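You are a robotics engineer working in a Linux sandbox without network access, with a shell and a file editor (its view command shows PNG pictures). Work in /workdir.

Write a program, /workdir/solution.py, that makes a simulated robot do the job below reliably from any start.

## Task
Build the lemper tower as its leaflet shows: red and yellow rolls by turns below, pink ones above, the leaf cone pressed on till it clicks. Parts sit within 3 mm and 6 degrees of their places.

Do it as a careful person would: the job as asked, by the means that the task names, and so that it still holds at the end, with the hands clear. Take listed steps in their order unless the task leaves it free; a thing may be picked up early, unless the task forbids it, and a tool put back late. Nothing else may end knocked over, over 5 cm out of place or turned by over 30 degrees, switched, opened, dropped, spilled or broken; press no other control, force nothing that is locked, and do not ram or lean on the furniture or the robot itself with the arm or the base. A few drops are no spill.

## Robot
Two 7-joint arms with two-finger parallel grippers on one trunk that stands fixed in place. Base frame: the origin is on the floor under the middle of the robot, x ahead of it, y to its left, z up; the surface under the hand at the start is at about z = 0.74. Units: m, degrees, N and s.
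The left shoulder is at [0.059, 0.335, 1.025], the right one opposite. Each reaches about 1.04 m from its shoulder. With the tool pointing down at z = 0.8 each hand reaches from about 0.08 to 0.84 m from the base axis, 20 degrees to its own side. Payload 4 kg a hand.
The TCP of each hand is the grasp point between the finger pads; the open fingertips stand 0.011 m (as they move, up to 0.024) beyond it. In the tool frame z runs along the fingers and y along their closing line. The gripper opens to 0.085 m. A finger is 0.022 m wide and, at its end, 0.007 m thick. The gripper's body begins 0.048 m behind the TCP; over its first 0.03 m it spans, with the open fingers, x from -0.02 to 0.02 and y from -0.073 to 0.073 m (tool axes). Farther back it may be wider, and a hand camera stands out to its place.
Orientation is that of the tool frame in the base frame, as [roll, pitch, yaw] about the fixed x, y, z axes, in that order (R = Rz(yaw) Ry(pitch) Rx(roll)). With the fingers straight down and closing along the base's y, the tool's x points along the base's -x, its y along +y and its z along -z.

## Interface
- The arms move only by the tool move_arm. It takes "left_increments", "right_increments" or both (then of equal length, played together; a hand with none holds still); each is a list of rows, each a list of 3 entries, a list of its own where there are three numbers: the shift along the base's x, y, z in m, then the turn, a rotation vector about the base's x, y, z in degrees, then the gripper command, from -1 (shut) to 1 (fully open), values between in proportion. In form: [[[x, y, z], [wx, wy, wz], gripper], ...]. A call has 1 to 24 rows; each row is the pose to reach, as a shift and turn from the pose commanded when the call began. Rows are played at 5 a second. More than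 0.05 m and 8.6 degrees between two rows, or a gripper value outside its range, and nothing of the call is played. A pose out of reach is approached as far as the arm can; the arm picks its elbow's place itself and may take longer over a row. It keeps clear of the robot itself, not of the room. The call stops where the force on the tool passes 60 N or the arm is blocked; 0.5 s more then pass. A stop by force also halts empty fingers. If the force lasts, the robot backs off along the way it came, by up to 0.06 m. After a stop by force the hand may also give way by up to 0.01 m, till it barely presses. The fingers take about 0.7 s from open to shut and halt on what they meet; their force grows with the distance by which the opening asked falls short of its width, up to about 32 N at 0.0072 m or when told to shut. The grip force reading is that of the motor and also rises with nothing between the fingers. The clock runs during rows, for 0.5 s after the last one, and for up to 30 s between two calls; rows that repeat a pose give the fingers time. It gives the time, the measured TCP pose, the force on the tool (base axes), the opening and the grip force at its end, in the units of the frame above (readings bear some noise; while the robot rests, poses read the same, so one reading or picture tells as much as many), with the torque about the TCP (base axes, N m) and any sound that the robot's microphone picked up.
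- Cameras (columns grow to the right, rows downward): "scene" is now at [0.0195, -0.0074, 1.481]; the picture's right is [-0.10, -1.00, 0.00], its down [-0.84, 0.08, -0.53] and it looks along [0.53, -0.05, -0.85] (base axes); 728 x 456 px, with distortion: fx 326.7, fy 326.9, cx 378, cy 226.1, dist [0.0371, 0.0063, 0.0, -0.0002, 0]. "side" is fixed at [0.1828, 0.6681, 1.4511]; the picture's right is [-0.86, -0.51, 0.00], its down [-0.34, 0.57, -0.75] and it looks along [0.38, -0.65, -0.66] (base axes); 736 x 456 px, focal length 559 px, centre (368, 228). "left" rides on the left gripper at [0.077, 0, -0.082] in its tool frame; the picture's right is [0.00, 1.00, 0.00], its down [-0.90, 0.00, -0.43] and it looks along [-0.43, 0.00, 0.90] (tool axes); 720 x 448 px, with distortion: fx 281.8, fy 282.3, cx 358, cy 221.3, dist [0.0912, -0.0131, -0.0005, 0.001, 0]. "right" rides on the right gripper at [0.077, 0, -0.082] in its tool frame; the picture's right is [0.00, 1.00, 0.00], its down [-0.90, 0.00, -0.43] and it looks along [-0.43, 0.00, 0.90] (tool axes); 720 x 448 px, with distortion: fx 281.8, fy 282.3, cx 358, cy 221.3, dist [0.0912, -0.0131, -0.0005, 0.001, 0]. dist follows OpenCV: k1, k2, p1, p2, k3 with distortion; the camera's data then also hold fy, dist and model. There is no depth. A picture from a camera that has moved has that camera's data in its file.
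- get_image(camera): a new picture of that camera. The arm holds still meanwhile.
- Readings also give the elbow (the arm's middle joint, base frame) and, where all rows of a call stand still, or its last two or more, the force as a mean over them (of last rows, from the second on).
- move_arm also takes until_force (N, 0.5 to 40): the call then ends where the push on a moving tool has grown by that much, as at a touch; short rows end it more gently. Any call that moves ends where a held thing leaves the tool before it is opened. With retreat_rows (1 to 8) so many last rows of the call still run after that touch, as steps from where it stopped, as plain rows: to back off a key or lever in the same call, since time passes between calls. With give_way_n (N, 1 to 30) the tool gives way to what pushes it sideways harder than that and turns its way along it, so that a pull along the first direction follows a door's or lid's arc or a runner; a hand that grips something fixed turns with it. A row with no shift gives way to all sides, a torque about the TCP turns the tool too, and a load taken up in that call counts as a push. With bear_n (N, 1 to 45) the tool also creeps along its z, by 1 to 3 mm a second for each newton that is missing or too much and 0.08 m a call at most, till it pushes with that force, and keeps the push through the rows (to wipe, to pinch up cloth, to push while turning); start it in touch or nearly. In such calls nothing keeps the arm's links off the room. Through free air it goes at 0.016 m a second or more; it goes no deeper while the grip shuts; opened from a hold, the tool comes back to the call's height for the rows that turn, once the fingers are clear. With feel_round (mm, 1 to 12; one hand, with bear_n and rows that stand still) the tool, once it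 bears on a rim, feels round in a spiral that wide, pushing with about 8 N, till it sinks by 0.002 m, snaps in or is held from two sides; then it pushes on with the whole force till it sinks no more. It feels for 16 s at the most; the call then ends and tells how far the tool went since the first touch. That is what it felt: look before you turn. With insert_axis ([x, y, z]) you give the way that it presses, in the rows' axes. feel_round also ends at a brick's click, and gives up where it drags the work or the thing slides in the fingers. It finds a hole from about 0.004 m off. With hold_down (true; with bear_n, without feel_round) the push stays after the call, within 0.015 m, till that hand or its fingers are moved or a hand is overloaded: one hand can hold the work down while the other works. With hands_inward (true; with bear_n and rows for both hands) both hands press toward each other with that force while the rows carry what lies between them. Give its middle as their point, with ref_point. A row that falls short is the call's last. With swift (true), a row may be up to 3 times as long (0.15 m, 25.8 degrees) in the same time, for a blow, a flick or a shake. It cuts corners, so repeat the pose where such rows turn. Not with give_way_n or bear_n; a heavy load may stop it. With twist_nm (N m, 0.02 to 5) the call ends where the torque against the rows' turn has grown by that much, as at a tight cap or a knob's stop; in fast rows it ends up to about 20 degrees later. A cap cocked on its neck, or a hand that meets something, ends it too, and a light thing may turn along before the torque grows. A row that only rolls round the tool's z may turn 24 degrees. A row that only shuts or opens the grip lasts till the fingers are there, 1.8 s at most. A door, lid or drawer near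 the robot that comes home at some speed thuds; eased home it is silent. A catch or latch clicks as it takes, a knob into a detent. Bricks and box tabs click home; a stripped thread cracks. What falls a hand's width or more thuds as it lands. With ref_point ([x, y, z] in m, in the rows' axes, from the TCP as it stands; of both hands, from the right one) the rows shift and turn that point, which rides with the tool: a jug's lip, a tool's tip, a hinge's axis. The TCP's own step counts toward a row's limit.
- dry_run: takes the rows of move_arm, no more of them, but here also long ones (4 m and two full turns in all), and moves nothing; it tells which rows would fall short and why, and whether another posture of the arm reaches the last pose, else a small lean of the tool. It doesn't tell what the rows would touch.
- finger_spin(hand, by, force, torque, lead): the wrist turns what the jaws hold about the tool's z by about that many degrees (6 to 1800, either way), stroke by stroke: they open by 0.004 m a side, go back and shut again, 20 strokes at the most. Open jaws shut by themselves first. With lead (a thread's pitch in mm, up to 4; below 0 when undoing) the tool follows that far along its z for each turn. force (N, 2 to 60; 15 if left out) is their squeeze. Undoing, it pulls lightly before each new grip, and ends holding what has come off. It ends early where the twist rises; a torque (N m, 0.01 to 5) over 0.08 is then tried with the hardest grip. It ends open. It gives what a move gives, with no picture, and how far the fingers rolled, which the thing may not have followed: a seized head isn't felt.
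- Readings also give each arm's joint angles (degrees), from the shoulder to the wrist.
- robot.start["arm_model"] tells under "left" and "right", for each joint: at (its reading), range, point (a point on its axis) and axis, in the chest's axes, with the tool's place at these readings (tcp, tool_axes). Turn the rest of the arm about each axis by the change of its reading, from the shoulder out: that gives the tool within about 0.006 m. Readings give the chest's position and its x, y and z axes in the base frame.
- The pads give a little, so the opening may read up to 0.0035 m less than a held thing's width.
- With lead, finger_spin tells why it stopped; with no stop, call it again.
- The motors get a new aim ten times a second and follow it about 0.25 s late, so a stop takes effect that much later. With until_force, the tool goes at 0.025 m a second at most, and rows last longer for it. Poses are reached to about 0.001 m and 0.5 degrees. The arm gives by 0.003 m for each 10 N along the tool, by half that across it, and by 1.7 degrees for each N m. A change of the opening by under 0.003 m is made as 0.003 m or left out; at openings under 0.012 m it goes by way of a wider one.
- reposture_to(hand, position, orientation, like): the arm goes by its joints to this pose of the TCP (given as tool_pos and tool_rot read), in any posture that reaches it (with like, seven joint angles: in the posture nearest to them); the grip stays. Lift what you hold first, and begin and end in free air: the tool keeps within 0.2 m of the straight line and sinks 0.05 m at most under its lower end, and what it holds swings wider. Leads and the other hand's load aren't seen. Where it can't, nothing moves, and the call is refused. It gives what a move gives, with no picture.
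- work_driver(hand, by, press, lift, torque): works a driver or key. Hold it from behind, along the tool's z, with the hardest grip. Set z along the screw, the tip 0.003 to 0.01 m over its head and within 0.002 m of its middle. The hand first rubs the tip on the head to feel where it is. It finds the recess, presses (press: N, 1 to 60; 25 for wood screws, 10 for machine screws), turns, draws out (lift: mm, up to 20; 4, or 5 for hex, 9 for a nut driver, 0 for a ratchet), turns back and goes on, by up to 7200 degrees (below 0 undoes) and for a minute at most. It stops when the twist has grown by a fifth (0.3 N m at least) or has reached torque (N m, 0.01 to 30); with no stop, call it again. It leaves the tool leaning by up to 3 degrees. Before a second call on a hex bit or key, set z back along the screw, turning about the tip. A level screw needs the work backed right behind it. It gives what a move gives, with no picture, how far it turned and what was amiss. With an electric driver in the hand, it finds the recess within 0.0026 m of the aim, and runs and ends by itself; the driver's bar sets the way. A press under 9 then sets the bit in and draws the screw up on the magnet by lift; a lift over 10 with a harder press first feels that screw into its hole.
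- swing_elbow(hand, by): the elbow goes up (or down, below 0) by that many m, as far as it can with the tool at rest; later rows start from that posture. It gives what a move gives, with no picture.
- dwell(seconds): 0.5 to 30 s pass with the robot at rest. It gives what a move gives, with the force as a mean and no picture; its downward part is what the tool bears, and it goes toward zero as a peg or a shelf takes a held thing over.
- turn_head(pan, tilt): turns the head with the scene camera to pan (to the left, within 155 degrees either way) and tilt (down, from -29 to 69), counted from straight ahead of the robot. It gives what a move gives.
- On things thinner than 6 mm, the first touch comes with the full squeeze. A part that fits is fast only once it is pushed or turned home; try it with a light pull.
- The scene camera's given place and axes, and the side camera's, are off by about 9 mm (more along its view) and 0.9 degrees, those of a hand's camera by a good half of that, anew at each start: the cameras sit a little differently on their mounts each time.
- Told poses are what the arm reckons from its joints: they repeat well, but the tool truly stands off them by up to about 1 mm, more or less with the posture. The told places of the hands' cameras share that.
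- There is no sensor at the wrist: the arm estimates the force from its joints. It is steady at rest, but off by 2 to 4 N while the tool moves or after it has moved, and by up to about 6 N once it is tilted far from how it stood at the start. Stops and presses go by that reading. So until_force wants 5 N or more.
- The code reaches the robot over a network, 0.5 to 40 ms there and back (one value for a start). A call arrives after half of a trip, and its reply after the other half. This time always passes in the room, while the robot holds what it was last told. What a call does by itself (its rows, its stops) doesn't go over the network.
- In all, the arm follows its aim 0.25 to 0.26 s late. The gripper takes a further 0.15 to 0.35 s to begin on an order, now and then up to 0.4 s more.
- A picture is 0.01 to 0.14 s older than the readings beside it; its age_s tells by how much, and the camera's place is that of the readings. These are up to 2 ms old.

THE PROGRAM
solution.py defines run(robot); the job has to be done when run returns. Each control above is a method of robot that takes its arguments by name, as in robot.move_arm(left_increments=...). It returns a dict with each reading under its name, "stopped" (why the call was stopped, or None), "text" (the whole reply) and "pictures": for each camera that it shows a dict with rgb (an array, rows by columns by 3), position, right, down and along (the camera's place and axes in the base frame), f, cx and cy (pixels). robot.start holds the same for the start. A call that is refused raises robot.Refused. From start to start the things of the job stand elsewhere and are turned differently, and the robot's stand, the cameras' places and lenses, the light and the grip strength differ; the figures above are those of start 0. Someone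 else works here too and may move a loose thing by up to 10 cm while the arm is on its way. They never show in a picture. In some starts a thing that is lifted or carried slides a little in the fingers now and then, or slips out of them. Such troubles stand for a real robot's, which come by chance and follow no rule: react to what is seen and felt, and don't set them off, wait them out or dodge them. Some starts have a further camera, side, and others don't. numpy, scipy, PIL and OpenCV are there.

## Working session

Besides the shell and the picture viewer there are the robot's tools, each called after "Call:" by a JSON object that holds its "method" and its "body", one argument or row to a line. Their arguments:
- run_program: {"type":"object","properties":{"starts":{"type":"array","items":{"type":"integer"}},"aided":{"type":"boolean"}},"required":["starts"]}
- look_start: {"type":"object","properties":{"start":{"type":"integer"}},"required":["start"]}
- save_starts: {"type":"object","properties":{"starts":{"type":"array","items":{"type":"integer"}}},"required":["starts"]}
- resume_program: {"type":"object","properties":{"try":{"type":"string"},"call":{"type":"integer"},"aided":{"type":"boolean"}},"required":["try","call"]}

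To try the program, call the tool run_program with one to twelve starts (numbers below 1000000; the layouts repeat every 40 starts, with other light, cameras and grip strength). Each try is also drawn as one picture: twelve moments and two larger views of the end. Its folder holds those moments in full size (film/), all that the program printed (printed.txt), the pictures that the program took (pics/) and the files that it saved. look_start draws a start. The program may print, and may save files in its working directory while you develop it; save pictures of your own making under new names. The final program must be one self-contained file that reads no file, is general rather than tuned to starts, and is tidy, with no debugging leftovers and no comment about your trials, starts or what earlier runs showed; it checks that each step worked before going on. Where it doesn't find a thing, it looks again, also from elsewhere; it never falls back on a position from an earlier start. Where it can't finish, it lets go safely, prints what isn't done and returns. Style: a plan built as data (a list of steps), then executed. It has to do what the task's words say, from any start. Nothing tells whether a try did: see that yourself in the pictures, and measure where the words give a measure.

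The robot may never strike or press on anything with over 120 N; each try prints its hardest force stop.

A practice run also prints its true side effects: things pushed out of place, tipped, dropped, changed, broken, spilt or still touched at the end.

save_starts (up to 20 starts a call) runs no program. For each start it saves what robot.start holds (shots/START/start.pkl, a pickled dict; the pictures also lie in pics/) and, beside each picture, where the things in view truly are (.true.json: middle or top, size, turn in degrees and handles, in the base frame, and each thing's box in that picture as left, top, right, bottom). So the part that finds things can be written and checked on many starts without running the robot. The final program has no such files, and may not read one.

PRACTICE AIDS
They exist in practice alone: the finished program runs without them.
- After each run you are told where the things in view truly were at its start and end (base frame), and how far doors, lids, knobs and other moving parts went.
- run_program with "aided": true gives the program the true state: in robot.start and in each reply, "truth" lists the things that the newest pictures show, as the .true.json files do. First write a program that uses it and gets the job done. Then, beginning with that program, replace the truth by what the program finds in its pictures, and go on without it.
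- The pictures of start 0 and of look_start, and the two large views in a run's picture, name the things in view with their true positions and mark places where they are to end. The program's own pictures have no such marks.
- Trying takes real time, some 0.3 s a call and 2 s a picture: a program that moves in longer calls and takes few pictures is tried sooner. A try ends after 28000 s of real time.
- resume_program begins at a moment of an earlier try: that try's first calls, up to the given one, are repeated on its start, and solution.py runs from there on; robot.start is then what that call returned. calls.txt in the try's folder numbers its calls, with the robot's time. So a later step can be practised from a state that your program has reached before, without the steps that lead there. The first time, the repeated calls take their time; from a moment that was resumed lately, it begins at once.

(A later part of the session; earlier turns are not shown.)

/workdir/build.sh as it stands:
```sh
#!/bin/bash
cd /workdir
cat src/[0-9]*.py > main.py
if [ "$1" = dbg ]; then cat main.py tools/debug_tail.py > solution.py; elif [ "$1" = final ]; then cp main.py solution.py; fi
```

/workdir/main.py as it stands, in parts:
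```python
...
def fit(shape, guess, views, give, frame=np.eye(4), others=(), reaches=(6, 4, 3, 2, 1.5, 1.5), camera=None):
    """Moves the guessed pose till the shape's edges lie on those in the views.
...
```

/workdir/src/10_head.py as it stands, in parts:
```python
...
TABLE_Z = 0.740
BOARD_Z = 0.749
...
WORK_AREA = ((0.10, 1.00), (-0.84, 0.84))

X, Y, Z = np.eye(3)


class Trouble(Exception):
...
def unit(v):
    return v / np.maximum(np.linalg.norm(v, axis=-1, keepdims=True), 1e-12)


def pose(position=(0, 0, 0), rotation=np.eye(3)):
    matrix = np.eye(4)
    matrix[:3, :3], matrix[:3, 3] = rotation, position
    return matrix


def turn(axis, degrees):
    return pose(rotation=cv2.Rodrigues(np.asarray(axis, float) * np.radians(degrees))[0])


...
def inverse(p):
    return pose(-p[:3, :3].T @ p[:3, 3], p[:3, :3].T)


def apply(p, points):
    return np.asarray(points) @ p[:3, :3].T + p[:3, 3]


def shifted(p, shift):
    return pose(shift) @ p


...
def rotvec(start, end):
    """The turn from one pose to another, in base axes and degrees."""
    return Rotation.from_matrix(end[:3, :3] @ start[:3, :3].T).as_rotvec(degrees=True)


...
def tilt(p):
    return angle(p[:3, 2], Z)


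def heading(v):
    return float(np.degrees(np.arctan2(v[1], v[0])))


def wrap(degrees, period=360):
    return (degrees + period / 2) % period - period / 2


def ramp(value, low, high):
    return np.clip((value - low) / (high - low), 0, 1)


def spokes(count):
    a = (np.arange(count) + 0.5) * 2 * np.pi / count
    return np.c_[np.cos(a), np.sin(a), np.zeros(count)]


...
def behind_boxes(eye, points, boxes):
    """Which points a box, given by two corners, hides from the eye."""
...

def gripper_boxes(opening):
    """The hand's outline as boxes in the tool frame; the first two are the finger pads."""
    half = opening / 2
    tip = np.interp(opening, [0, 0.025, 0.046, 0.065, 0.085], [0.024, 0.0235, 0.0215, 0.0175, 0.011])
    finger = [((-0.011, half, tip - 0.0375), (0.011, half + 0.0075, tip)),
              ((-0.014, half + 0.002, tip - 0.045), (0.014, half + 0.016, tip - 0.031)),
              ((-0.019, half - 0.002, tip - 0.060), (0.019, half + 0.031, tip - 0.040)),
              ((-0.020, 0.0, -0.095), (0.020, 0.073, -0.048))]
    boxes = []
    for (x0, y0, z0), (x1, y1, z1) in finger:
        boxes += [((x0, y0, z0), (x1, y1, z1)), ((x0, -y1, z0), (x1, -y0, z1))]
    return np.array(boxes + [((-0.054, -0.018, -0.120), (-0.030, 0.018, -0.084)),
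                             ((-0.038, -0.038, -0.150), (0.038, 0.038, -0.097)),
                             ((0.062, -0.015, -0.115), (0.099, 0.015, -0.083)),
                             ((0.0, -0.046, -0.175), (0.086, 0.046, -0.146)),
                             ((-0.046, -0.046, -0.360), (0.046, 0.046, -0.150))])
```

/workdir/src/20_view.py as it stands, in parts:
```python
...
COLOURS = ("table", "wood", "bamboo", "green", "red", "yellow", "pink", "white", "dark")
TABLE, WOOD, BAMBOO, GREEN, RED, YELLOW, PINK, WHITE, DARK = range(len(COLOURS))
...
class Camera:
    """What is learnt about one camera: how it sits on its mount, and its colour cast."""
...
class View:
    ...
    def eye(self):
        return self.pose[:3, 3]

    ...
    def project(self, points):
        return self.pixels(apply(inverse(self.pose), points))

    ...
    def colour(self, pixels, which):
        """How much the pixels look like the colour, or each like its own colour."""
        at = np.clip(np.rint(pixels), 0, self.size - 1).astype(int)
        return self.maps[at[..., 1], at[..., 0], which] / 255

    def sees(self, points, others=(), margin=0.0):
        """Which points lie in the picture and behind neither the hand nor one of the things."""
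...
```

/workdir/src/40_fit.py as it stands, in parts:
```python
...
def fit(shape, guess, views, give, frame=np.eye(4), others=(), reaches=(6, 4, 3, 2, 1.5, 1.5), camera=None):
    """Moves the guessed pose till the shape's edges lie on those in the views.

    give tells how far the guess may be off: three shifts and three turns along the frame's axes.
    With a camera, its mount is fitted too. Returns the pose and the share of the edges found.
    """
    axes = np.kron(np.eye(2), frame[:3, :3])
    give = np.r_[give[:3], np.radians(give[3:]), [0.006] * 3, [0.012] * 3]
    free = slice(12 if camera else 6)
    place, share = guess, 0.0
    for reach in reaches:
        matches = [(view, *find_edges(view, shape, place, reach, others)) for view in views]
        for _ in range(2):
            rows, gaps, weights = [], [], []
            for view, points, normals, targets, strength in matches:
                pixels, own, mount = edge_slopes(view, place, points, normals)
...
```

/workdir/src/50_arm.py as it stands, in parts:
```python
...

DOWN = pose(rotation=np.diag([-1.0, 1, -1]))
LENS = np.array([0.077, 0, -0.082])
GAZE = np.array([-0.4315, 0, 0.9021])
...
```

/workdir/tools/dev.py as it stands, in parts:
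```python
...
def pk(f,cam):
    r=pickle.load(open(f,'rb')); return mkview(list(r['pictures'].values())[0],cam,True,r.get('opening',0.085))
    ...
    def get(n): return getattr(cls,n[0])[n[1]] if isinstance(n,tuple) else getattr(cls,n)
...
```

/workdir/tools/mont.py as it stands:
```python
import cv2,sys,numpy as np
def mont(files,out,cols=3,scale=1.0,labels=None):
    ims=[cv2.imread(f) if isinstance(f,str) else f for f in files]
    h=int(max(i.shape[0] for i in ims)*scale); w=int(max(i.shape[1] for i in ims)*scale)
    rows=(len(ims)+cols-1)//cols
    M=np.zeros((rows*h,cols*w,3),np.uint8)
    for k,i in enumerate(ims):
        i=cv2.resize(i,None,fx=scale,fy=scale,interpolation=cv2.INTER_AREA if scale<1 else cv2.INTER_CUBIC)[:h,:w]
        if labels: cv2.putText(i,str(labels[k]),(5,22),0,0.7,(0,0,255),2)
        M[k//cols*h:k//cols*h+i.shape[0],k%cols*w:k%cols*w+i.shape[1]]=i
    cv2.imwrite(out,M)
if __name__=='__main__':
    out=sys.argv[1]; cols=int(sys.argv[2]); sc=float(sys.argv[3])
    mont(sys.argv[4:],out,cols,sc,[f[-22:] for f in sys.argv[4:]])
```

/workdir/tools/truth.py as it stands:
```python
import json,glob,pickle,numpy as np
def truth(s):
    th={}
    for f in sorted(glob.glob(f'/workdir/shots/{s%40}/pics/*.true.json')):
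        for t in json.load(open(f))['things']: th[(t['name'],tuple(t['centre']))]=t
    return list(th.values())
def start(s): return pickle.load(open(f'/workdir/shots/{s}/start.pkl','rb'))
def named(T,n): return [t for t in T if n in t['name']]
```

View /workdir/view/a.png

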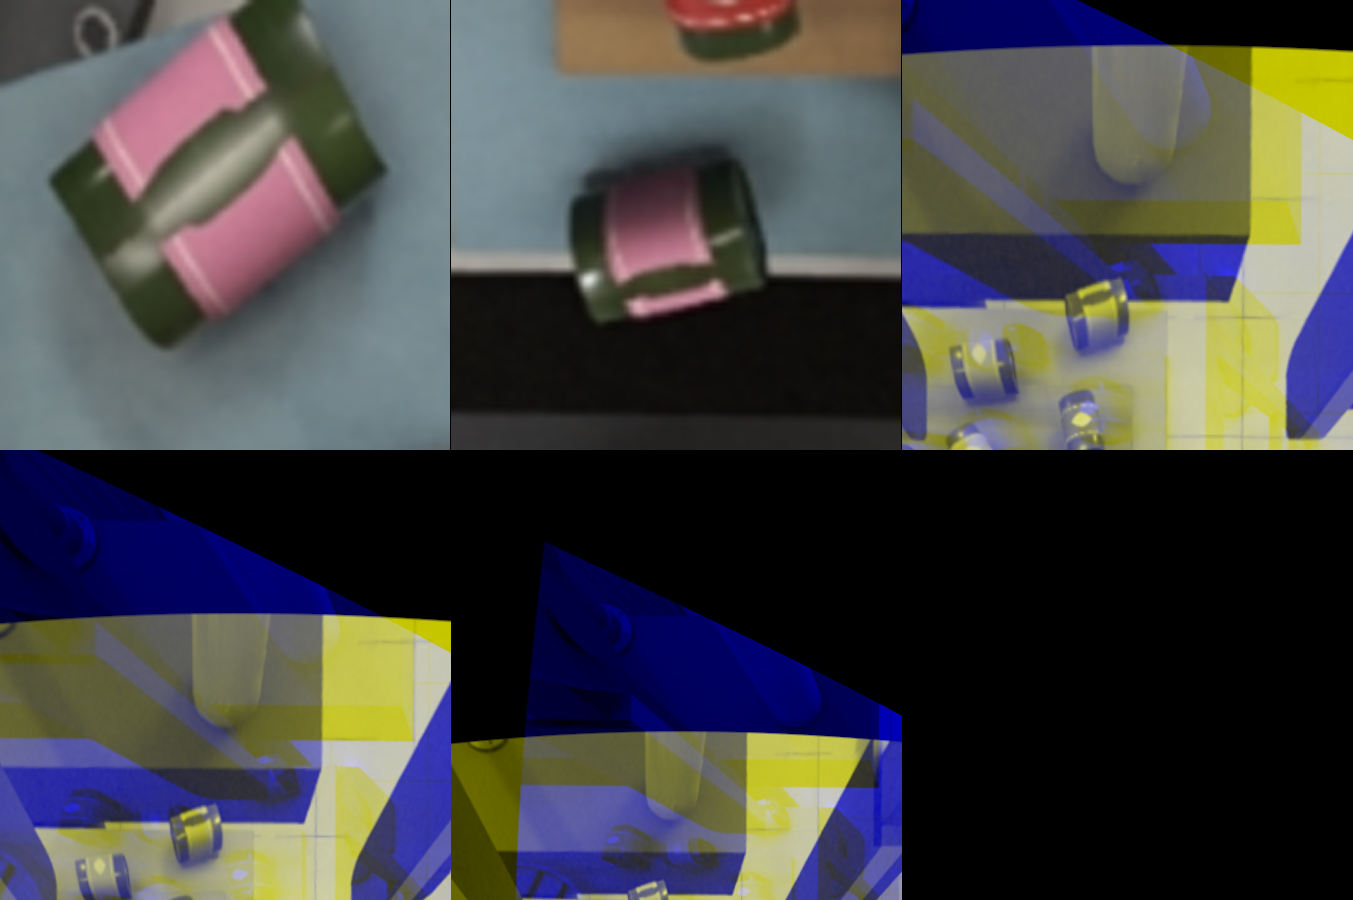

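```bash
cd /workdir && cat > src/30_shapes.py <<'EOF'
# ------------------------------------------------------------------------------------ shapes

ANY = -1
Edges = namedtuple("Edges", "points along outward inner outer")
Skin = namedtuple("Skin", "points normals colours")
Grip = namedtuple("Grip", "tool width opening cost")


def edges(points, along, outward, inner, outer=ANY, keep=slice(None)):
    """Samples of a visible edge, with the colours on its inner and its outer side."""
    count = len(points)
    return Edges(points[keep], *(np.broadcast_to(v, (count, 3))[keep] for v in (along, outward)),
                 *(np.broadcast_to(c, count)[keep] for c in (inner, outer)))


def joined(parts):
    return type(parts[0])(*(np.concatenate(column) for column in zip(*parts)))


def facing(eye, points, normals):
    return (unit(eye - points) * normals).sum(-1)


def bore_edges(eye, radius, z, side):
    """The dark mouth of a bore in an end face that looks along side * Z."""
    out = spokes(20)
    points = out * radius + z * Z
    return edges(points, np.cross(Z, out), out, DARK, keep=facing(eye, points, side * Z) > 0.4)


def lathe(profile, step):
    """Evenly spread points and normals on a solid of revolution; profile lists (radius, z)."""
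    points, normals = [], []
    for (r0, z0), (r1, z1) in zip(profile, profile[1:]):
        length = np.hypot(r1 - r0, z1 - z0)
        rings = max(1, round(length / step))
        for t in (np.arange(rings) + 0.5) / rings:
            radius = r0 + t * (r1 - r0)
            out = spokes(max(3, round(2 * np.pi * radius * length / rings / step ** 2)))
            points.append(out * radius + (z0 + t * (z1 - z0)) * Z)
            normals.append((out * (z1 - z0) - (r1 - r0) * Z) / length)
    return np.concatenate(points), np.concatenate(normals)


def grip_on(point, frame, lean, bite, width, cost=0.0, play=0.007):
    """The jaws close along the frame's y; their tips reach bite past the point, leaning from its z."""
    tool = pose(point) @ frame @ turn(Y, lean) @ DOWN @ pose((bite - finger_reach(width)) * Z)
    return Grip(tool, width, width + 2 * play, cost)


class Convex:
    """A convex part: corners span it, paint() colours it, marks() are the edges drawn on it.

    rests are the ways it may lie, twins the turns that leave it looking the same. It is sought
    where its cue colour shows on one of its levels. screens are boxes that stand for what it hides.
    """
    step, size, blob, scan, period = 0.004, 0.04, 0.008, (0.018, 0.003, 15), 180

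    @property
    def solid(self):
        return self.skin.points

    def square(self, place):
        """The same pose, spun so that the shape's grips suit the way it lies."""
        if not 20 < tilt(place) < 160:
            return place
        return place @ turn(Z, wrap(heading(place[2, :3]), 180))

    def outline(self, eye):
        ahead = unit(self.corners.mean(0) - eye)
        across = np.linalg.svd(ahead[None])[2][1:]
        rays = self.corners - eye
        flat = rays @ across.T / (rays @ ahead)[:, None]
        loop = self.corners[cv2.convexHull(flat.astype(np.float32), returnPoints=False)[:, 0]]
        steps = np.roll(loop, -1, 0) - loop
        lengths = np.linalg.norm(steps - np.outer(steps @ ahead, ahead), axis=1)
        run = np.r_[0, np.cumsum(lengths)]
        at = np.arange(0.001, run[-1], 0.0025)
        k = np.searchsorted(run, at) - 1
        points = loop[k] + steps[k] * ((at - run[k]) / lengths[k])[:, None]
        outward = unit(np.cross(steps[k], points - eye))
        outward *= np.sign(((points - self.corners.mean(0)) * outward).sum(1))[:, None]
        return edges(points, unit(steps[k]), outward, self.paint(points))

    def edges(self, eye):
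        return joined([self.outline(eye), *self.marks(eye)])

    def visible(self, eye):
        """How much of its area each point of the skin shows to the eye."""
        return np.maximum(facing(eye, self.skin.points, self.skin.normals) - 0.15, 0)


class Roll(Convex):
    """A soft roll lies along its y; the diamond on its band looks along its z."""
    count, levels = 3, (0.778,)
    band, diamond, taper = 0.017, (0.0117, 0.0084), 0.915
    core = np.array([0.038, 0.060, 0.034])

    def __init__(self, colour):
        self.name, self.cue = f"{COLOURS[colour]} roll", colour
        self.half = np.array([0.0201, 0.0298, 0.0175])
        ring, _ = self.section(40)
        rings = ((self.band, 1), (self.half[1], self.taper))
        self.corners = np.concatenate([ring * scale + side * y * Y for y, scale in rings for side in (1, -1)])
        ring, normals = self.section(32)
        points = [ring * (1 if abs(y) < self.band else 0.95) + y * Y for y in np.arange(-0.028, 0.029, self.step)]
        normals = [normals] * len(points)
        cap = np.array(list(product(np.arange(-0.014, 0.015, self.step), [0], np.arange(-0.012, 0.013, self.step))))
        for side in (1, -1):
            points.append(cap + side * self.half[1] * Y)
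            normals.append(np.tile(side * Y, (len(cap), 1)))
        points = np.concatenate(points)
        self.skin = Skin(points, np.concatenate(normals), self.paint(points))
        self.screens = np.array([(-self.half * s, self.half * s) for s in ((1, 1, 0.7), (0.7, 1, 1))])
        self.rests = [turn(Y, a) for a in (0, 90, 180, 270)] + [turn(X, 90)]
        self.twins = [np.eye(4), turn(Z, 180)]
        frames = ((turn(Z, 90), 0.0), (np.eye(4), 1.5), (turn(X, 90), 0.5))
        self.grips = [grip_on((0, 0, 0), frame, lean, bite, width, cost + extra, play)
                      for (frame, cost), width in zip(frames, self.core) for lean in range(0, 360, 15)
                      for bite, extra, play in ((0.007, 0, 0.007), (0.002, 1, 0.005))]

    def square(self, place):
        return place

    def section(self, count):
        """Evenly spaced points round the band, with their normals."""
        out = spokes(360)[:, [0, 2, 1]]
        out /= ((np.abs(out) ** 3).sum(1) ** (1 / 3))[:, None]
        run = np.cumsum(np.linalg.norm((np.roll(out, -1, 0) - out) * self.half, axis=1))
        out = out[np.searchsorted(run, (np.arange(count) + 0.5) / count * run[-1])]
        return out * self.half, unit(out * np.abs(out) / self.half)

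    def paint(self, points):
        x, y, z = points.T
        diamond = (np.abs(x) / self.diamond[0] + np.abs(y) / self.diamond[1] < 1) & (z > 0)
        leaf = (np.abs(y) > self.band) | ((np.abs(x) < 0.005) & (z < 0))
        return np.where(leaf, GREEN, np.where(diamond, WHITE, self.cue))

    def marks(self, eye):
        ring, normals = self.section(48)
        for side in (1, -1):
            points = ring + side * self.band * Y
            yield edges(points, np.cross(Y, normals), side * Y, self.cue, GREEN, facing(eye, points, normals) > 0.3)
        t = np.linspace(0.2, 0.8, 4)[:, None]
        for sx, sy in product((1, -1), repeat=2):
            a, b = sx * self.diamond[0] * X, sy * self.diamond[1] * Y
            points = a + t * (b - a)
            points[:, 2] = self.half[2] * (1 - np.abs(points[:, 0] / self.half[0]) ** 3) ** (1 / 3)
            yield edges(points, unit(b - a), unit(a + b), WHITE, self.cue, facing(eye, points, Z) > 0.35)


class Spacer(Convex):
    """A tube along its z, about its middle."""
    name, count, cue, levels, step = "spacer", 1, BAMBOO, (0.762, 0.805), 0.003
    radius, length, bore = 0.0126, 0.058, 0.00645

    def __init__(self):
        r, h = self.radius, self.length / 2
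        self.corners = np.concatenate([spokes(36) * r + z * Z for z in (-h, h)])
        points, normals = lathe([(0, -h), (r, -h), (r, h), (0, h)], self.step)
        self.skin = Skin(points, normals, self.paint(points))
        self.screens = np.array([((-0.011, -0.011, -h), (0.011, 0.011, h))])
        self.rests = [np.eye(4), turn(Y, 90)]
        self.twins = [turn(Z, a) @ turn(Y, b) for a in range(0, 360, 15) for b in (0, 180)]
        self.grips = [grip_on(z * Z, np.eye(4), side * lean, bite, 2 * r, cost)
                      for side in (1, -1) for lean in (0, 30, 40, 50, 60, 75, 90)
                      for z, bite, cost in ((0.014, 0.010, 0), (0.012, 0.003, 0.7), (0.0, 0.007, 0.3))]

    def paint(self, points):
        return np.where(np.hypot(points[:, 0], points[:, 1]) < self.bore, DARK, BAMBOO)

    def marks(self, eye):
        out = spokes(32)
        for side in (1, -1):
            z = side * self.length / 2
            points = out * self.radius + z * Z
            yield bore_edges(eye, self.bore, z, side)
            yield edges(points, np.cross(Z, out), out, BAMBOO,
                        keep=(facing(eye, points, side * Z) > 0.3) & (facing(eye, points, out) > 0.1))


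class Cone(Convex):
    """The leaf cone stands on its gold collar, its tip along its z."""
    name, count, cue, levels, size, period = "cone", 1, GREEN, (0.770,), 0.08, 360
    radius, collar, leaf, length, bore = 0.0194, 0.0183, 0.0202, 0.075, 0.0063

    def __init__(self):
        profile = [(self.radius, 0), (self.leaf, self.collar), (0.0005, self.length)]
        self.corners = np.concatenate([spokes(48) * r + z * Z for r, z in profile])
        points, normals = lathe([(0, 0), *profile], self.step)
        self.skin = Skin(points, normals, self.paint(points))
        self.screens = np.array([((-r, -r, 0), (r, r, z)) for r, z in ((0.017, 0.027), (0.009, 0.05), (0.003, 0.07))])
        self.rests = [np.eye(4), turn(Y, 90), turn(Y, 108)]
        self.twins = [turn(Z, a) for a in range(0, 360, 15)]
        self.grips = [grip_on(z * Z, np.eye(4), side * lean, bite, 2 * self.leaf, cost)
                      for side in (1, -1) for lean in (35, 45, 55, 65, 75, 90, 105, 120)
                      for z, bite, cost in ((0.013, 0.010, 0), (0.014, 0.004, 0.7))]

    def paint(self, points):
        gold = np.where(np.hypot(points[:, 0], points[:, 1]) < self.bore, DARK, YELLOW)
        return np.where(points[:, 2] < self.collar - 1e-5, gold, GREEN)

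    def marks(self, eye):
        out = spokes(48)
        points = out * self.leaf + self.collar * Z
        yield edges(points, np.cross(Z, out), -Z, GREEN, YELLOW, facing(eye, points, out) > 0.3)
        yield bore_edges(eye, self.bore, 0, -1)


class Tray:
    """A round tray with fenced pockets about a post. Its first pocket lies along its x."""
    count, cue, levels, step, blob, scan = 1, BAMBOO, (0.762,), 0.004, 0.045, (0.036, 0.003, 3)
    wall, half_width, half_length = 0.0032, 0.02265, 0.03355

    def __init__(self):
        x0, x1, y = self.reach - self.half_length, self.reach + self.half_length, self.half_width
        long, short = np.arange(x0 + 0.005, x1 - 0.005, self.step), np.arange(-0.016, 0.0161, self.step)
        walls = [(np.outer(long, X) + side * y * Y, Y) for side in (1, -1)]
        walls += [(np.outer(short, Y) + x * X, X) for x in (x0, x1)]
        self.period, self.size = 360 / self.pockets, max(self.radius, self.post_top)
        self.twins = [turn(Z, k * self.period) for k in range(self.pockets)]
        self.lines = np.concatenate([apply(t, line) for t in self.twins for line, _ in walls])
        self.across = np.concatenate([np.tile(apply(t, a), (len(line), 1)) for t in self.twins for line, a in walls])
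        r = self.post_radius
        self.screens = np.array([((-r, -r, 0), (r, r, self.post_top))])
        self.corners = np.concatenate([spokes(48) * self.radius + z * Z for z in (0, self.rim)])
        self.rests = [np.eye(4)]
        beside = np.concatenate([self.lines + side * 0.009 * self.across for side in (1, -1)])
        beside = beside[np.abs(np.linalg.norm(beside, axis=1) - self.radius / 2 - 0.005) < self.radius / 2 - 0.015]
        points = np.r_[self.lines + (self.floor + self.fence) / 2 * Z, beside[::2] + self.floor * Z]
        colours = np.where(np.arange(len(points)) < len(self.lines), GREEN, BAMBOO)
        self.skin = Skin(points, np.tile(Z, (len(points), 1)), colours)
        profile = [(self.radius, 0), (self.radius, self.rim), (self.radius - 0.006, self.rim),
                   (self.radius - 0.006, self.floor), (r, self.floor), (r, self.post_top), (0, self.post_top)]
        self.solid = np.r_[lathe(profile, 0.005)[0], self.lines + self.fence * Z]

    def square(self, place):
        return place

    def visible(self, eye):
        return ~behind_boxes(eye, self.skin.points, self.screens) * 1.0

    def edges(self, eye):
        parts = []
        for side in (1, -1):
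            outward = side * self.across
            points = self.lines + outward * self.wall / 2
            points[:, 2] = np.where(facing(eye, points, outward) > 0, self.floor, self.fence)
            rays = eye - points
            at_rim = points + rays * ((self.rim - points[:, 2]) / rays[:, 2])[:, None]
            clear = np.hypot(*(at_rim + 0.002 * outward)[:, :2].T) < self.radius - 0.006
            parts.append(edges(points, np.cross(Z, outward), outward, GREEN,
                               keep=clear & ~behind_boxes(eye, points, self.screens)))
        return joined(parts)

    def seat(self, k):
        """The pose of a roll in pocket k."""
        return turn(Z, k * self.period) @ pose((self.reach, 0, self.floor + Roll.core[2] / 2)) @ turn(Z, 90)


class Base(Tray):
    name, pockets, radius, rim, floor, fence = "base", 6, 0.1175, 0.021, 0.0128, 0.018
    reach, post_radius, post_top = 0.0734, 0.006, 0.134


class Tier(Tray):
    name, pockets, radius, rim, floor, fence = "upper tier", 3, 0.090, 0.016, 0.008, 0.0138
    reach, post_radius, post_top = 0.0488, 0.0125, 0.048

    def __init__(self):
        super().__init__()
        self.grips = [grip_on(0.034 * Z, turn(Z, yaw), lean, bite, 2 * self.post_radius, cost)
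                      for yaw in range(0, 120, 20) for lean, bite, cost in
                      ((0, 0.014, 0), (20, 0.012, 0.5), (-20, 0.012, 0.5), (35, 0.009, 1), (-35, 0.009, 1))]


EOF
python3 - <<'EOF'
s=open('src/10_head.py').read()
s=s.replace('''def gripper_boxes(opening):''','''def finger_reach(opening):
    """How far the fingertips stand beyond the tool's point."""
    return np.interp(opening, [0, 0.025, 0.046, 0.065, 0.085], [0.024, 0.0235, 0.0215, 0.0175, 0.011])


def gripper_boxes(opening):''')
s=s.replace('''    half = opening / 2
    tip = np.interp(opening, [0, 0.025, 0.046, 0.065, 0.085], [0.024, 0.0235, 0.0215, 0.0175, 0.011])
''','''    half, tip = opening / 2, finger_reach(opening)
''')
s=s.replace('''X, Y, Z = np.eye(3)
''','''X, Y, Z = np.eye(3)
DOWN = np.diag([-1.0, 1, -1, 1])
''')
open('src/10_head.py','w').write(s)
s=open('src/50_arm.py').read()
s=s.replace("DOWN = pose(rotation=np.diag([-1.0, 1, -1]))\n","")
open('src/50_arm.py','w').write(s)
EOF
cat > src/45_find.py <<'EOF'
# ------------------------------------------------------------------------------ finding parts

CELL = 0.005
GRID = np.stack(np.meshgrid(*(np.arange(a, b, CELL) for a, b in WORK_AREA), [0], indexing="ij"), -1)[:, :, 0]
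LOOSE = (0.008, 0.008, 0.005, 12, 12, 15)


@dataclass(eq=False)
class Thing:
    shape: object
    pose: np.ndarray

    @property
    def middle(self):
        return apply(self.pose, self.shape.corners.mean(0))


def showing(shape, place, view, others):
    """The share of the shape that the view shows, times its scale there in pixels a millimetre."""
    weights = shape.visible(apply(inverse(place), view.eye))
    seen = view.sees(apply(place, shape.skin.points[weights > 0]), others)
    share = (weights[weights > 0] * seen).sum() / weights.sum()
    return share, view.focal[0] / np.linalg.norm(view.eye - place[:3, 3]) / 1000


def best_views(shape, place, views, others, count):
    rated = [(*showing(shape, place, view, others), view) for view in views]
    rated = sorted((r for r in rated if r[0] > 0.3 and r[1] > 0.4), key=lambda r: -r[0] ** 2 * r[1])
    return [view for _, _, view in rated[:count]]


def agreement(shape, place, views, others, shifts=np.zeros((1, 3))):
    """How well the views' colours match the shape's at this place, for each of the shifts."""
    hits, area = np.zeros((len(shifts), len(COLOURS))), np.full(len(COLOURS), 1e-9)
    for view in views:
        weights = shape.visible(apply(inverse(place), view.eye))
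        keep = np.flatnonzero(weights)
        keep = keep[view.sees(apply(place, shape.skin.points[keep]), others)]
        points, colours = apply(place, shape.skin.points[keep]), shape.skin.colours[keep]
        moves = view.project(place[:3, 3] + shifts) - view.project(place[:3, 3])
        shares = np.eye(len(COLOURS))[colours] * weights[keep, None] / np.linalg.norm(view.eye - place[:3, 3])
        hits += view.colour(view.project(points) + moves[:, None], colours) @ shares
        area += shares.sum(0)
    return (hits / np.sqrt(area)).sum(1) / np.sqrt(area).sum()


def refine(shape, guess, views, others, give=LOOSE, frame=np.eye(4)):
    """The fitted pose and its merit, from 0 to 1."""
    place, share = fit(shape, guess, views, give, frame, others)
    return shape.square(place), float(np.sqrt(share) * agreement(shape, place, views, others)[0])


def lying(shape, rest, point):
    """The pose in which the shape lies in this rest with its cue over the point."""
    corners = apply(rest, shape.corners)
    cue = apply(rest, shape.skin.points[shape.skin.colours == shape.cue].mean(0))
    return shifted(rest, (*(point[:2] - cue[:2]), point[2] - corners[:, 2].min()))


def scan(shape, rest, point, views, others):
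    """The best of the poses in one rest, turned and shifted about the point."""
    span, step, degrees = shape.scan
    shifts = np.array(list(product(*[np.arange(-span, span + 1e-6, step)] * 2, [0])))
    upright = rest[2, 2] > 0.99 and len(shape.twins) > 12
    best = (-1, None)
    for yaw in [0] if upright else np.arange(0, shape.period, degrees):
        place = lying(shape, turn(Z, yaw) @ rest, point)
        scores = agreement(shape, place, views, others, shifts)
        best = max(best, (scores.max(), shifted(place, shifts[np.argmax(scores)])), key=lambda b: b[0])
    return best


def top_view(views, level, colours, others=(), margin=0.0, cells=slice(None)):
    """For each view, how much the grid's cells at this level look like the colours; nan if hidden."""
    points = GRID.reshape(-1, 3)[cells] + level * Z
    layers = np.full((len(views), len(points)), np.nan, np.float32)
    for layer, view in zip(layers, views):
        seen = np.linalg.norm(points - view.eye, axis=1) < 0.65
        seen[seen] = view.sees(points[seen], others, margin)
        pixels = view.project(points[seen])
        layer[seen] = sum(view.colour(pixels, colour) for colour in colours)
    return layers


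def footprints(things, margin):
    """The grid's cells that lie under the things, or within the margin of them."""
    covered = np.zeros(GRID.shape[:2], np.uint8)
    for thing in things:
        cells = (apply(thing.pose, thing.shape.corners)[:, :2] - GRID[0, 0, :2]) / CELL
        cv2.fillConvexPoly(covered, cv2.convexHull(np.rint(cells[:, ::-1] * 16).astype(np.int32)), 1, shift=4)
    return ndimage.distance_transform_edt(covered == 0) * CELL <= margin if covered.any() else covered > 0


def seeds(shape, views, others):
    """A map of where the shape's cue shows, apart from the things that are known."""
    hints = np.zeros(GRID.shape[:2])
    for level in shape.levels:
        layers = ramp(top_view(views, level, [shape.cue]), 0.55, 0.95)
        mean = (np.nansum(layers, 0) / (np.isfinite(layers).sum(0) + 0.3)).reshape(hints.shape)
        hints = np.maximum(hints, ndimage.gaussian_filter(mean * ~footprints(others, 0.008), shape.blob / CELL))
    return hints


def identify(shape, point, views, others):
    """The pose and merit of the best match of the shape near a point on the table or the board."""
    middle = lying(shape, shape.rests[0], point)
    views = best_views(shape, middle, views, others, 4)
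    if not views:
        return middle, 0.0
    found = sorted((scan(shape, rest, point, views[:3], others) for rest in shape.rests), key=lambda f: -f[0])
    fits = [refine(shape, place, views, others) for score, place in found if score > max(0.35, 0.7 * found[0][0])]
    return max(fits, key=lambda f: f[1], default=(middle, 0.0))


def search(shape, views, others, wanted, log=None):
    """Up to so many new things of this shape."""
    hints, found = seeds(shape, views, others), []
    for _ in range(wanted + 7):
        cell = np.unravel_index(np.argmax(hints), hints.shape)
        if hints[cell] < 0.05 or sum(merit > SURE for merit, _ in found) == wanted:
            break
        known = [*others, *(thing for _, thing in found)]
        place, merit = identify(shape, GRID[cell] + (TABLE_Z + BOARD_Z) / 2 * Z, views, known)
        thing = Thing(shape, place)
        hints[np.linalg.norm(GRID - GRID[cell], axis=-1) < 2.5 * shape.blob] = 0
        if log is not None: log.append((GRID[cell][:2], hints[cell], place, merit))
        if merit > LIKELY and all(np.linalg.norm(thing.middle - other.middle) > 0.025 for other in known):
            found.append((merit, thing))
            hints[footprints([thing], 0.008)] = 0
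    return [thing for _, thing in sorted(found, key=lambda f: -f[0])[:wanted]]


LIKELY, SURE = 0.42, 0.6

EOF
./build.sh; cat > tools/det.py <<'EOF'
from dev import *
import glob,time,os
NAMES={'base':'tower base','upper tier':'upper tier','spacer':'bamboo spacer','cone':'leaf cone','red roll':'red party','yellow roll':'yellow party','pink roll':'pink party'}
def cmp(th,T):
    c=apply(th.pose,{'base':[0,0,.067],'upper tier':[0,0,.024],'cone':[0,0,.0375]}.get(th.shape.name,[0,0,0]))
    t=min(named(T,NAMES[th.shape.name]),key=lambda t:np.linalg.norm(t['centre']-c))
    per={'base':60,'upper tier':120}.get(th.shape.name,180); off=90 if per<180 else 0
    dy=wrap(heading(th.pose[:3,1])-90-t['yaw']-off,per) if th.shape.name not in('cone','spacer') else 0
    return (c-t['centre'])*1000,dy,tilt(th.pose),t['tilt']
def load(d,side):
    cam=Camera(); S=[pk(f,cam) for f in sorted(glob.glob(f'{d}/{side}_s*.pkl'))]; C=[pk(f,cam) for f in sorted(glob.glob(f'{d}/{side}_c*.pkl'))]
    return cam,S,C
def calibrate(cam,base,C):
    P=pose([*base.pose[:2,3],BOARD_Z])@turn(Z,heading(base.pose[:3,0]))
    P,sh=fit(base.shape,P,C,(.02,.02,.001,.3,.3,5),reaches=(14,11,8,6,4,3,2,2,1.5,1.5),camera=cam); base.pose=P; return sh
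if __name__=='__main__':
  for d in sys.argv[1:]:
    s=int(d.split('start')[1]); T=truth(s)
    for side in ('left','right'):
        cam,S,C=load(d,side)
        if not C: continue
        t0=time.time(); log=[]; b=search(Base(),C[:1],[],1,log)
        print('==',s,side,'base',[round(l[3],2) for l in log],cmp(b[0],T)[0].round(1),end=' ')
        sh=calibrate(cam,b[0],C); print('cal %.2f'%sh,cmp(b[0],T)[0].round(1),(cam.mount[:3,3]*1000).round(1),rotvec(np.eye(4),cam.mount).round(2),'%.1fs'%(time.time()-t0))
        things=b
        for shape in ([Tier()]+([Roll(RED),Roll(YELLOW),Roll(PINK)] if side=='left' else [Cone(),Spacer()])):
            t0=time.time(); log=[]; f=search(shape,S+C,things,shape.count,log); things=things+f
            print(' ',shape.name,[round(l[3],2) for l in log],'%.1fs'%(time.time()-t0),' | '.join('%s y%.0f t%.0f/%d'%(np.round(c[0]).astype(int),*c[1:]) for c in (cmp(x,T) for x in f)))
        pickle.dump((cam.mount,things),open(f'{d}/{side}_found.pkl','wb'))
EOF
cd tools; python3 det.py ../runs/006_start{3,22,25,4}
```

```text
== 3 left base [0.56, 0.19, 0.23, 0.18, 0.0, 0.21, 0.0, 0.0] [ 3.  -4.1  9.1] cal 0.92 [0.1 1.1 1.3] [ 0.5  0.4 18.8] [-0.14  0.26 -0.19] 2.0s
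  upper tier [0.81] 0.8s [0 5 1] y-0 t0/0
  red roll [0.65, 0.58, 0.61, 0.3, 0.31, 0.14, 0.0, 0.15, 0.0, 0.17] 5.1s [0 1 1] y0 t1/0 | [1 2 0] y-1 t13/14 | [1 0 1] y0 t1/0
  yellow roll [0.57, 0.22, 0.0, 0.63, 0.61, 0.2, 0.19, 0.39, 0.28, 0.0] 3.5s [ 0 -1  1] y-0 t1/0 | [0 0 1] y0 t0/0 | [1 1 0] y-0 t0/0
  pink roll [0.65, 0.65, 0.72] 1.9s [1 1 1] y-0 t178/180 | [-1 -1  1] y0 t0/0 | [ 1  1 -1] y-1 t4/0
== 3 right base [0.81] [3.1 8.2 3.1] cal 0.89 [0.3 1.  0.4] [-2.   2.6  5.6] [-0.66 -0.22  0.41] 0.6s
  upper tier [0.71] 0.7s [ 1  2 -3] y-1 t1/0
  cone [0.36, 0.36, 0.16, 0.15, 0.16, 0.73] 2.0s [ 0  2 -2] y0 t107/108
  spacer [0.68] 0.4s [360 650  -5] y0 t1/0
== 22 left base [0.89] [-6.1  3.2  8.9] cal 0.93 [0.3 2.1 0.1] [-3.1 -6.6  8.1] [-0.17 -0.13 -0.09] 0.5s
  upper tier [0.85] 0.7s [-1  6 -1] y0 t0/0
  red roll [0.51, 0.58, 0.58, 0.19, 0.58, 0.13, 0.21, 0.24, 0.24, 0.28] 5.6s [-2  1  0] y1 t1/0 | [ 0  4 -4] y-0 t1/0 | [-4  1  0] y-1 t3/0
  yellow roll [0.61, 0.49, 0.55, 0.24, 0.33, 0.18, 0.42, 0.19, 0.23, 0.13] 5.1s [-3  0  0] y1 t2/0 | [-2  2  0] y0 t1/0 | [ 0  3 -4] y-1 t2/0
  pink roll [0.65, 0.73, 0.66] 2.0s [-1  1  0] y2 t2/0 | [ 0 -1  0] y-0 t0/0 | [-3  2  0] y1 t2/0
== 22 right base [0.82] [ -2.3   2.4 -12.9] cal 0.85 [ 0.4  0.8 -0.2] [  3.2   6.5 -11.6] [-0.16 -0.16  0.07] 0.5s
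  upper tier [0.68] 0.7s [-1  2 -3] y0 t1/0
  cone [0.57, 0.22, 0.24, 0.26, 0.0, 0.0, 0.27, 0.32] 1.7s [-2  1 -3] y0 t106/108
  spacer [0.46, 0.72] 0.6s [ 0  1 -2] y0 t1/0
== 25 left base [0.8] [-1.9  3.1  0.3] cal 0.81 [-0.4  0.   0.3] [-2.1 -1.9 -1.4] [0.2  0.15 0.21] 0.6s
  upper tier [0.73] 0.7s [ 0  3 -2] y-1 t1/0
  red roll [0.5, 0.52, 0.44, 0.17, 0.53, 0.12, 0.23, 0.2, 0.25, 0.12] 4.9s [ 1 -1  0] y-0 t1/0 | [-1  0 -2] y-0 t0/0 | [-1  0 -1] y1 t1/0
  yellow roll [0.59, 0.47, 0.65, 0.11, 0.39, 0.25, 0.12, 0.0, 0.22, 0.0] 4.9s [ 0 -2  1] y0 t0/0 | [ 0  0 -2] y-4 t21/22 | [ 0  1 -2] y0 t1/0
  pink roll [0.57, 0.74, 0.66, 0.25, 0.31, 0.49, 0.17, 0.39, 0.0, 0.0] 5.5s [-2 -2  1] y0 t0/0 | [ 0  0 -1] y0 t1/0 | [-1  0 -2] y-0 t0/0
== 25 right base [0.83] [  2.2   2.6 -10.8] cal 0.92 [-0.1  0.7 -0.7] [-1.4  2.2 -8.5] [-0.9  -0.23  0.25] 0.5s
  upper tier [0.78] 0.7s [ 1  1 -2] y-0 t0/0
  cone [0.57, 0.68] 0.5s [-2  1 -2] y0 t111/108
  spacer [0.47, 0.76] 0.5s [ 1  2 -3] y0 t0/0
```

```bash
cd /workdir && python3 - <<'EOF'
s=open('src/45_find.py').read()
s=s.replace('''    rated = [(*showing(shape, place, view, others), view) for view in views]
    rated = sorted((r for r in rated if r[0] > 0.3 and r[1] > 0.4), key=lambda r: -r[0] ** 2 * r[1])
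    return [view for _, _, view in rated[:count]]
''','''    """Up to so many views that show the shape well and from different sides, and their joint worth."""
    worth = np.array([share ** 2 * scale * (share > 0.3 and scale > 0.45)
                      for share, scale in (showing(shape, place, view, others) for view in views)])
    rays = unit(np.array([view.eye for view in views]) - place[:3, 3])
    chosen, left = [], worth.copy()
    while len(chosen) < count and left.max() > 0:
        chosen.append(int(np.argmax(left)))
        left *= 0.4 + 0.6 * ramp(np.linalg.norm(rays - rays[chosen[-1]], axis=1), 0.1, 0.6)
        left[chosen] = 0
    return [views[k] for k in chosen], worth[chosen].sum()
''')
s=s.replace('''    views = best_views(shape, middle, views, others, 4)
''','''    views, worth = best_views(shape, middle, views, others, 5)
''')
s=s.replace('''    return max(fits, key=lambda f: f[1], default=(middle, 0.0))
''','''    place, merit = max(fits, key=lambda f: f[1], default=(middle, 0.0))
    return place, merit * min(1, np.sqrt(worth * shape.size / 0.045))
''')
open('src/45_find.py','w').write(s)
s=open('src/40_fit.py').read()
s=s.replace("[0.006] * 3, [0.012] * 3]","0.006, 0.006, 0.015, [0.012] * 3]")
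open('src/40_fit.py','w').write(s)
s=open('tools/det.py').read()
i=s.index("if __name__")
s=s[:i]+'''def setup(d,T):
    views=[];cams={}
    for side in ('left','right'):
        cam,S,C=load(d,side)
        b=search(Base(),C[:1],[],1); sh=calibrate(cam,b[0],C); views+=S+C; cams[side]=cam
        print('==',d[-8:],side,'cal %.2f'%sh,cmp(b[0],T)[0].round(1),(cam.mount[:3,3]*1000).round(1),rotvec(np.eye(4),cam.mount).round(2))
    return views,b,cams
if __name__=='__main__':
  for d in sys.argv[1:]:
    s=int(d.split('start')[1]); T=truth(s)
    views,things,cams=setup(d,T)
    for shape in [Tier(),Roll(RED),Roll(YELLOW),Roll(PINK),Cone(),Spacer()]:
        t0=time.time(); log=[]; f=search(shape,views,things,shape.count,log); things=things+f
        ok=lambda p: np.linalg.norm(cmp(Thing(shape,p),T)[0])<8
        print(' ',shape.name,' '.join('%.2f%s'%(l[3],'*'*int(ok(l[2]))) for l in log),'%.1fs'%(time.time()-t0),' | '.join('%s y%.0f t%.0f/%d'%(np.round(c[0]).astype(int),*c[1:]) for c in (cmp(x,T) for x in f)))
    pickle.dump(things,open(f'{d}/found.pkl','wb'))
'''
open('tools/det.py','w').write(s)
EOF
./build.sh; cd tools; python3 det.py ../runs/006_start{3,22,25}
```

```text
== 6_start3 left cal 0.92 [0.1 1.1 1.3] [ 0.5  0.4 18.9] [-0.15  0.25 -0.19]
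== 6_start3 right cal 0.89 [0.3 1.  0.4] [-1.9  2.6  5.6] [-0.66 -0.22  0.42]
  upper tier 0.70* 0.9s [ 0  2 -2] y-1 t1/0
  red roll 0.50* 0.64* 0.58* 0.21 0.45* 0.26* 0.12 0.14 0.00 0.00 5.7s [0 1 1] y1 t1/0 | [1 0 1] y0 t1/0 | [ 0  0 -1] y-1 t12/14
  yellow roll 0.18 0.56* 0.57* 0.60* 0.18 0.18 0.19 0.00 0.18 0.17 6.4s [0 0 0] y0 t0/0 | [1 1 0] y-0 t0/0 | [ 1  1 -1] y-2 t3/0
  pink roll 0.64* 0.66* 0.73* 2.1s [1 1 1] y-0 t179/180 | [ 0  1 -1] y1 t2/0 | [0 1 0] y-1 t2/0
  cone 0.72* 0.7s [ 0  2 -2] y0 t107/108
  spacer 0.33 0.42 0.30 0.00 0.42 0.35 0.32 0.00 1.9s 
== _start22 left cal 0.93 [0.3 2.1 0.1] [-3.1 -6.7  8.2] [-0.17 -0.13 -0.08]
== _start22 right cal 0.85 [ 0.3  0.8 -0.2] [  3.3   6.6 -11.7] [-0.15 -0.16  0.07]
  upper tier 0.63* 0.9s [ 0  1 -4] y0 t2/0
  red roll 0.51* 0.47* 0.56* 0.14 0.26* 0.15 0.47* 0.19 0.14 0.47* 6.0s [-2  1 -1] y2 t0/0 | [-1  0 -3] y-2 t1/0 | [ 0  3 -3] y1 t1/0
  yellow roll 0.61* 0.51* 0.48* 0.17 0.24 0.22 0.00 0.00 0.23 0.24 4.9s [-3  0  0] y1 t2/0 | [-1  2  0] y1 t2/0 | [ 0  1 -2] y3 t2/0
  pink roll 0.55* 0.53* 0.72* 0.52* 0.00 0.22 0.40* 0.28 0.70* 0.00 6.4s [-1  1  0] y2 t2/0 | [-2  1 -1] y1 t3/0 | [ 0  1 -4] y0 t1/0
  cone 0.58* 0.59* 0.48* 0.00 0.00 0.00 0.00 0.00 2.1s [-2  1 -3] y0 t106/108
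  spacer 0.41 0.00 0.30 0.33 0.32 0.40 0.21 0.68* 2.0s [ 0  1 -2] y0 t1/0
== _start25 left cal 0.81 [-0.4  0.   0.3] [-2.1 -2.  -1.4] [0.2  0.16 0.2 ]
== _start25 right cal 0.92 [-0.1  0.7 -0.7] [-1.3  2.3 -8.5] [-0.9  -0.23  0.25]
  upper tier 0.76* 0.9s [ 1  1 -3] y-1 t0/0
  red roll 0.50* 0.46* 0.45* 0.15 0.10 0.26* 0.18 0.23 0.23* 0.39* 5.3s [-1  0 -2] y0 t1/0 | [ 0  1 -2] y2 t3/0 | [ 0  0 -2] y-0 t1/0
  yellow roll 0.52* 0.46* 0.60* 0.27 0.00 0.28 0.33* 0.17 0.17 0.00 4.9s [ 0  0 -2] y-3 t21/22 | [ 0  1 -2] y-1 t1/0 | [-1  0 -2] y-0 t3/0
  pink roll 0.58* 0.63* 0.64* 0.21 0.18 0.51* 0.37* 0.26 0.00 0.00 6.4s [ 0  0 -1] y0 t1/0 | [-1  0 -2] y-0 t1/0 | [-1  0 -2] y-0 t0/0
  cone 0.68* 0.6s [-1  2 -1] y0 t105/108
  spacer 0.28 0.00 0.30 0.47 0.37 0.37 0.19 0.36 1.4s [497 637 -21] y0 t89/0
```

```bash
cd /workdir && cat > tools/maps.py <<'EOF'
from det import *
ims=[]
for d in sys.argv[1:]:
    s=int(d.split('start')[1]); T=truth(s)
    views,things,cams=setup(d,T); things=[t for t in pickle.load(open(d+'/found.pkl','rb')) if t.shape.name!='spacer']
    sp=named(T,'spacer')[0]['centre']; at=((np.array(sp[:2])-GRID[0,0,:2])/CELL)[::-1]
    def show(m,k=1):
        im=cv2.cvtColor((np.clip(np.nan_to_num(m.reshape(GRID.shape[:2]))*k,0,1)*255).astype(np.uint8),cv2.COLOR_GRAY2BGR); im=cv2.resize(im,None,fx=1.8,fy=1.8)
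        cv2.circle(im,tuple((at*1.8).astype(int)),12,(0,0,255)); ims.append(im)
    L=top_view(views,0.743,[TABLE,WOOD],things,0.004); show(np.where(np.isfinite(L).any(0),np.nan_to_num(L).max(0),0.5))
    L=top_view(views,0.743,[WHITE],things,0.004); show(np.nansum(L,0)/(np.isfinite(L).sum(0)+.01))
    L=ramp(top_view(views,0.806,[BAMBOO,DARK],things,0.004),.55,.95); show(np.nansum(L,0)/(np.isfinite(L).sum(0)+1))
mont(ims,'/workdir/view/a.png',3)
EOF
cd tools; python3 maps.py ../runs/006_start{3,22,25} >/dev/null
```

```text
(no output)
```

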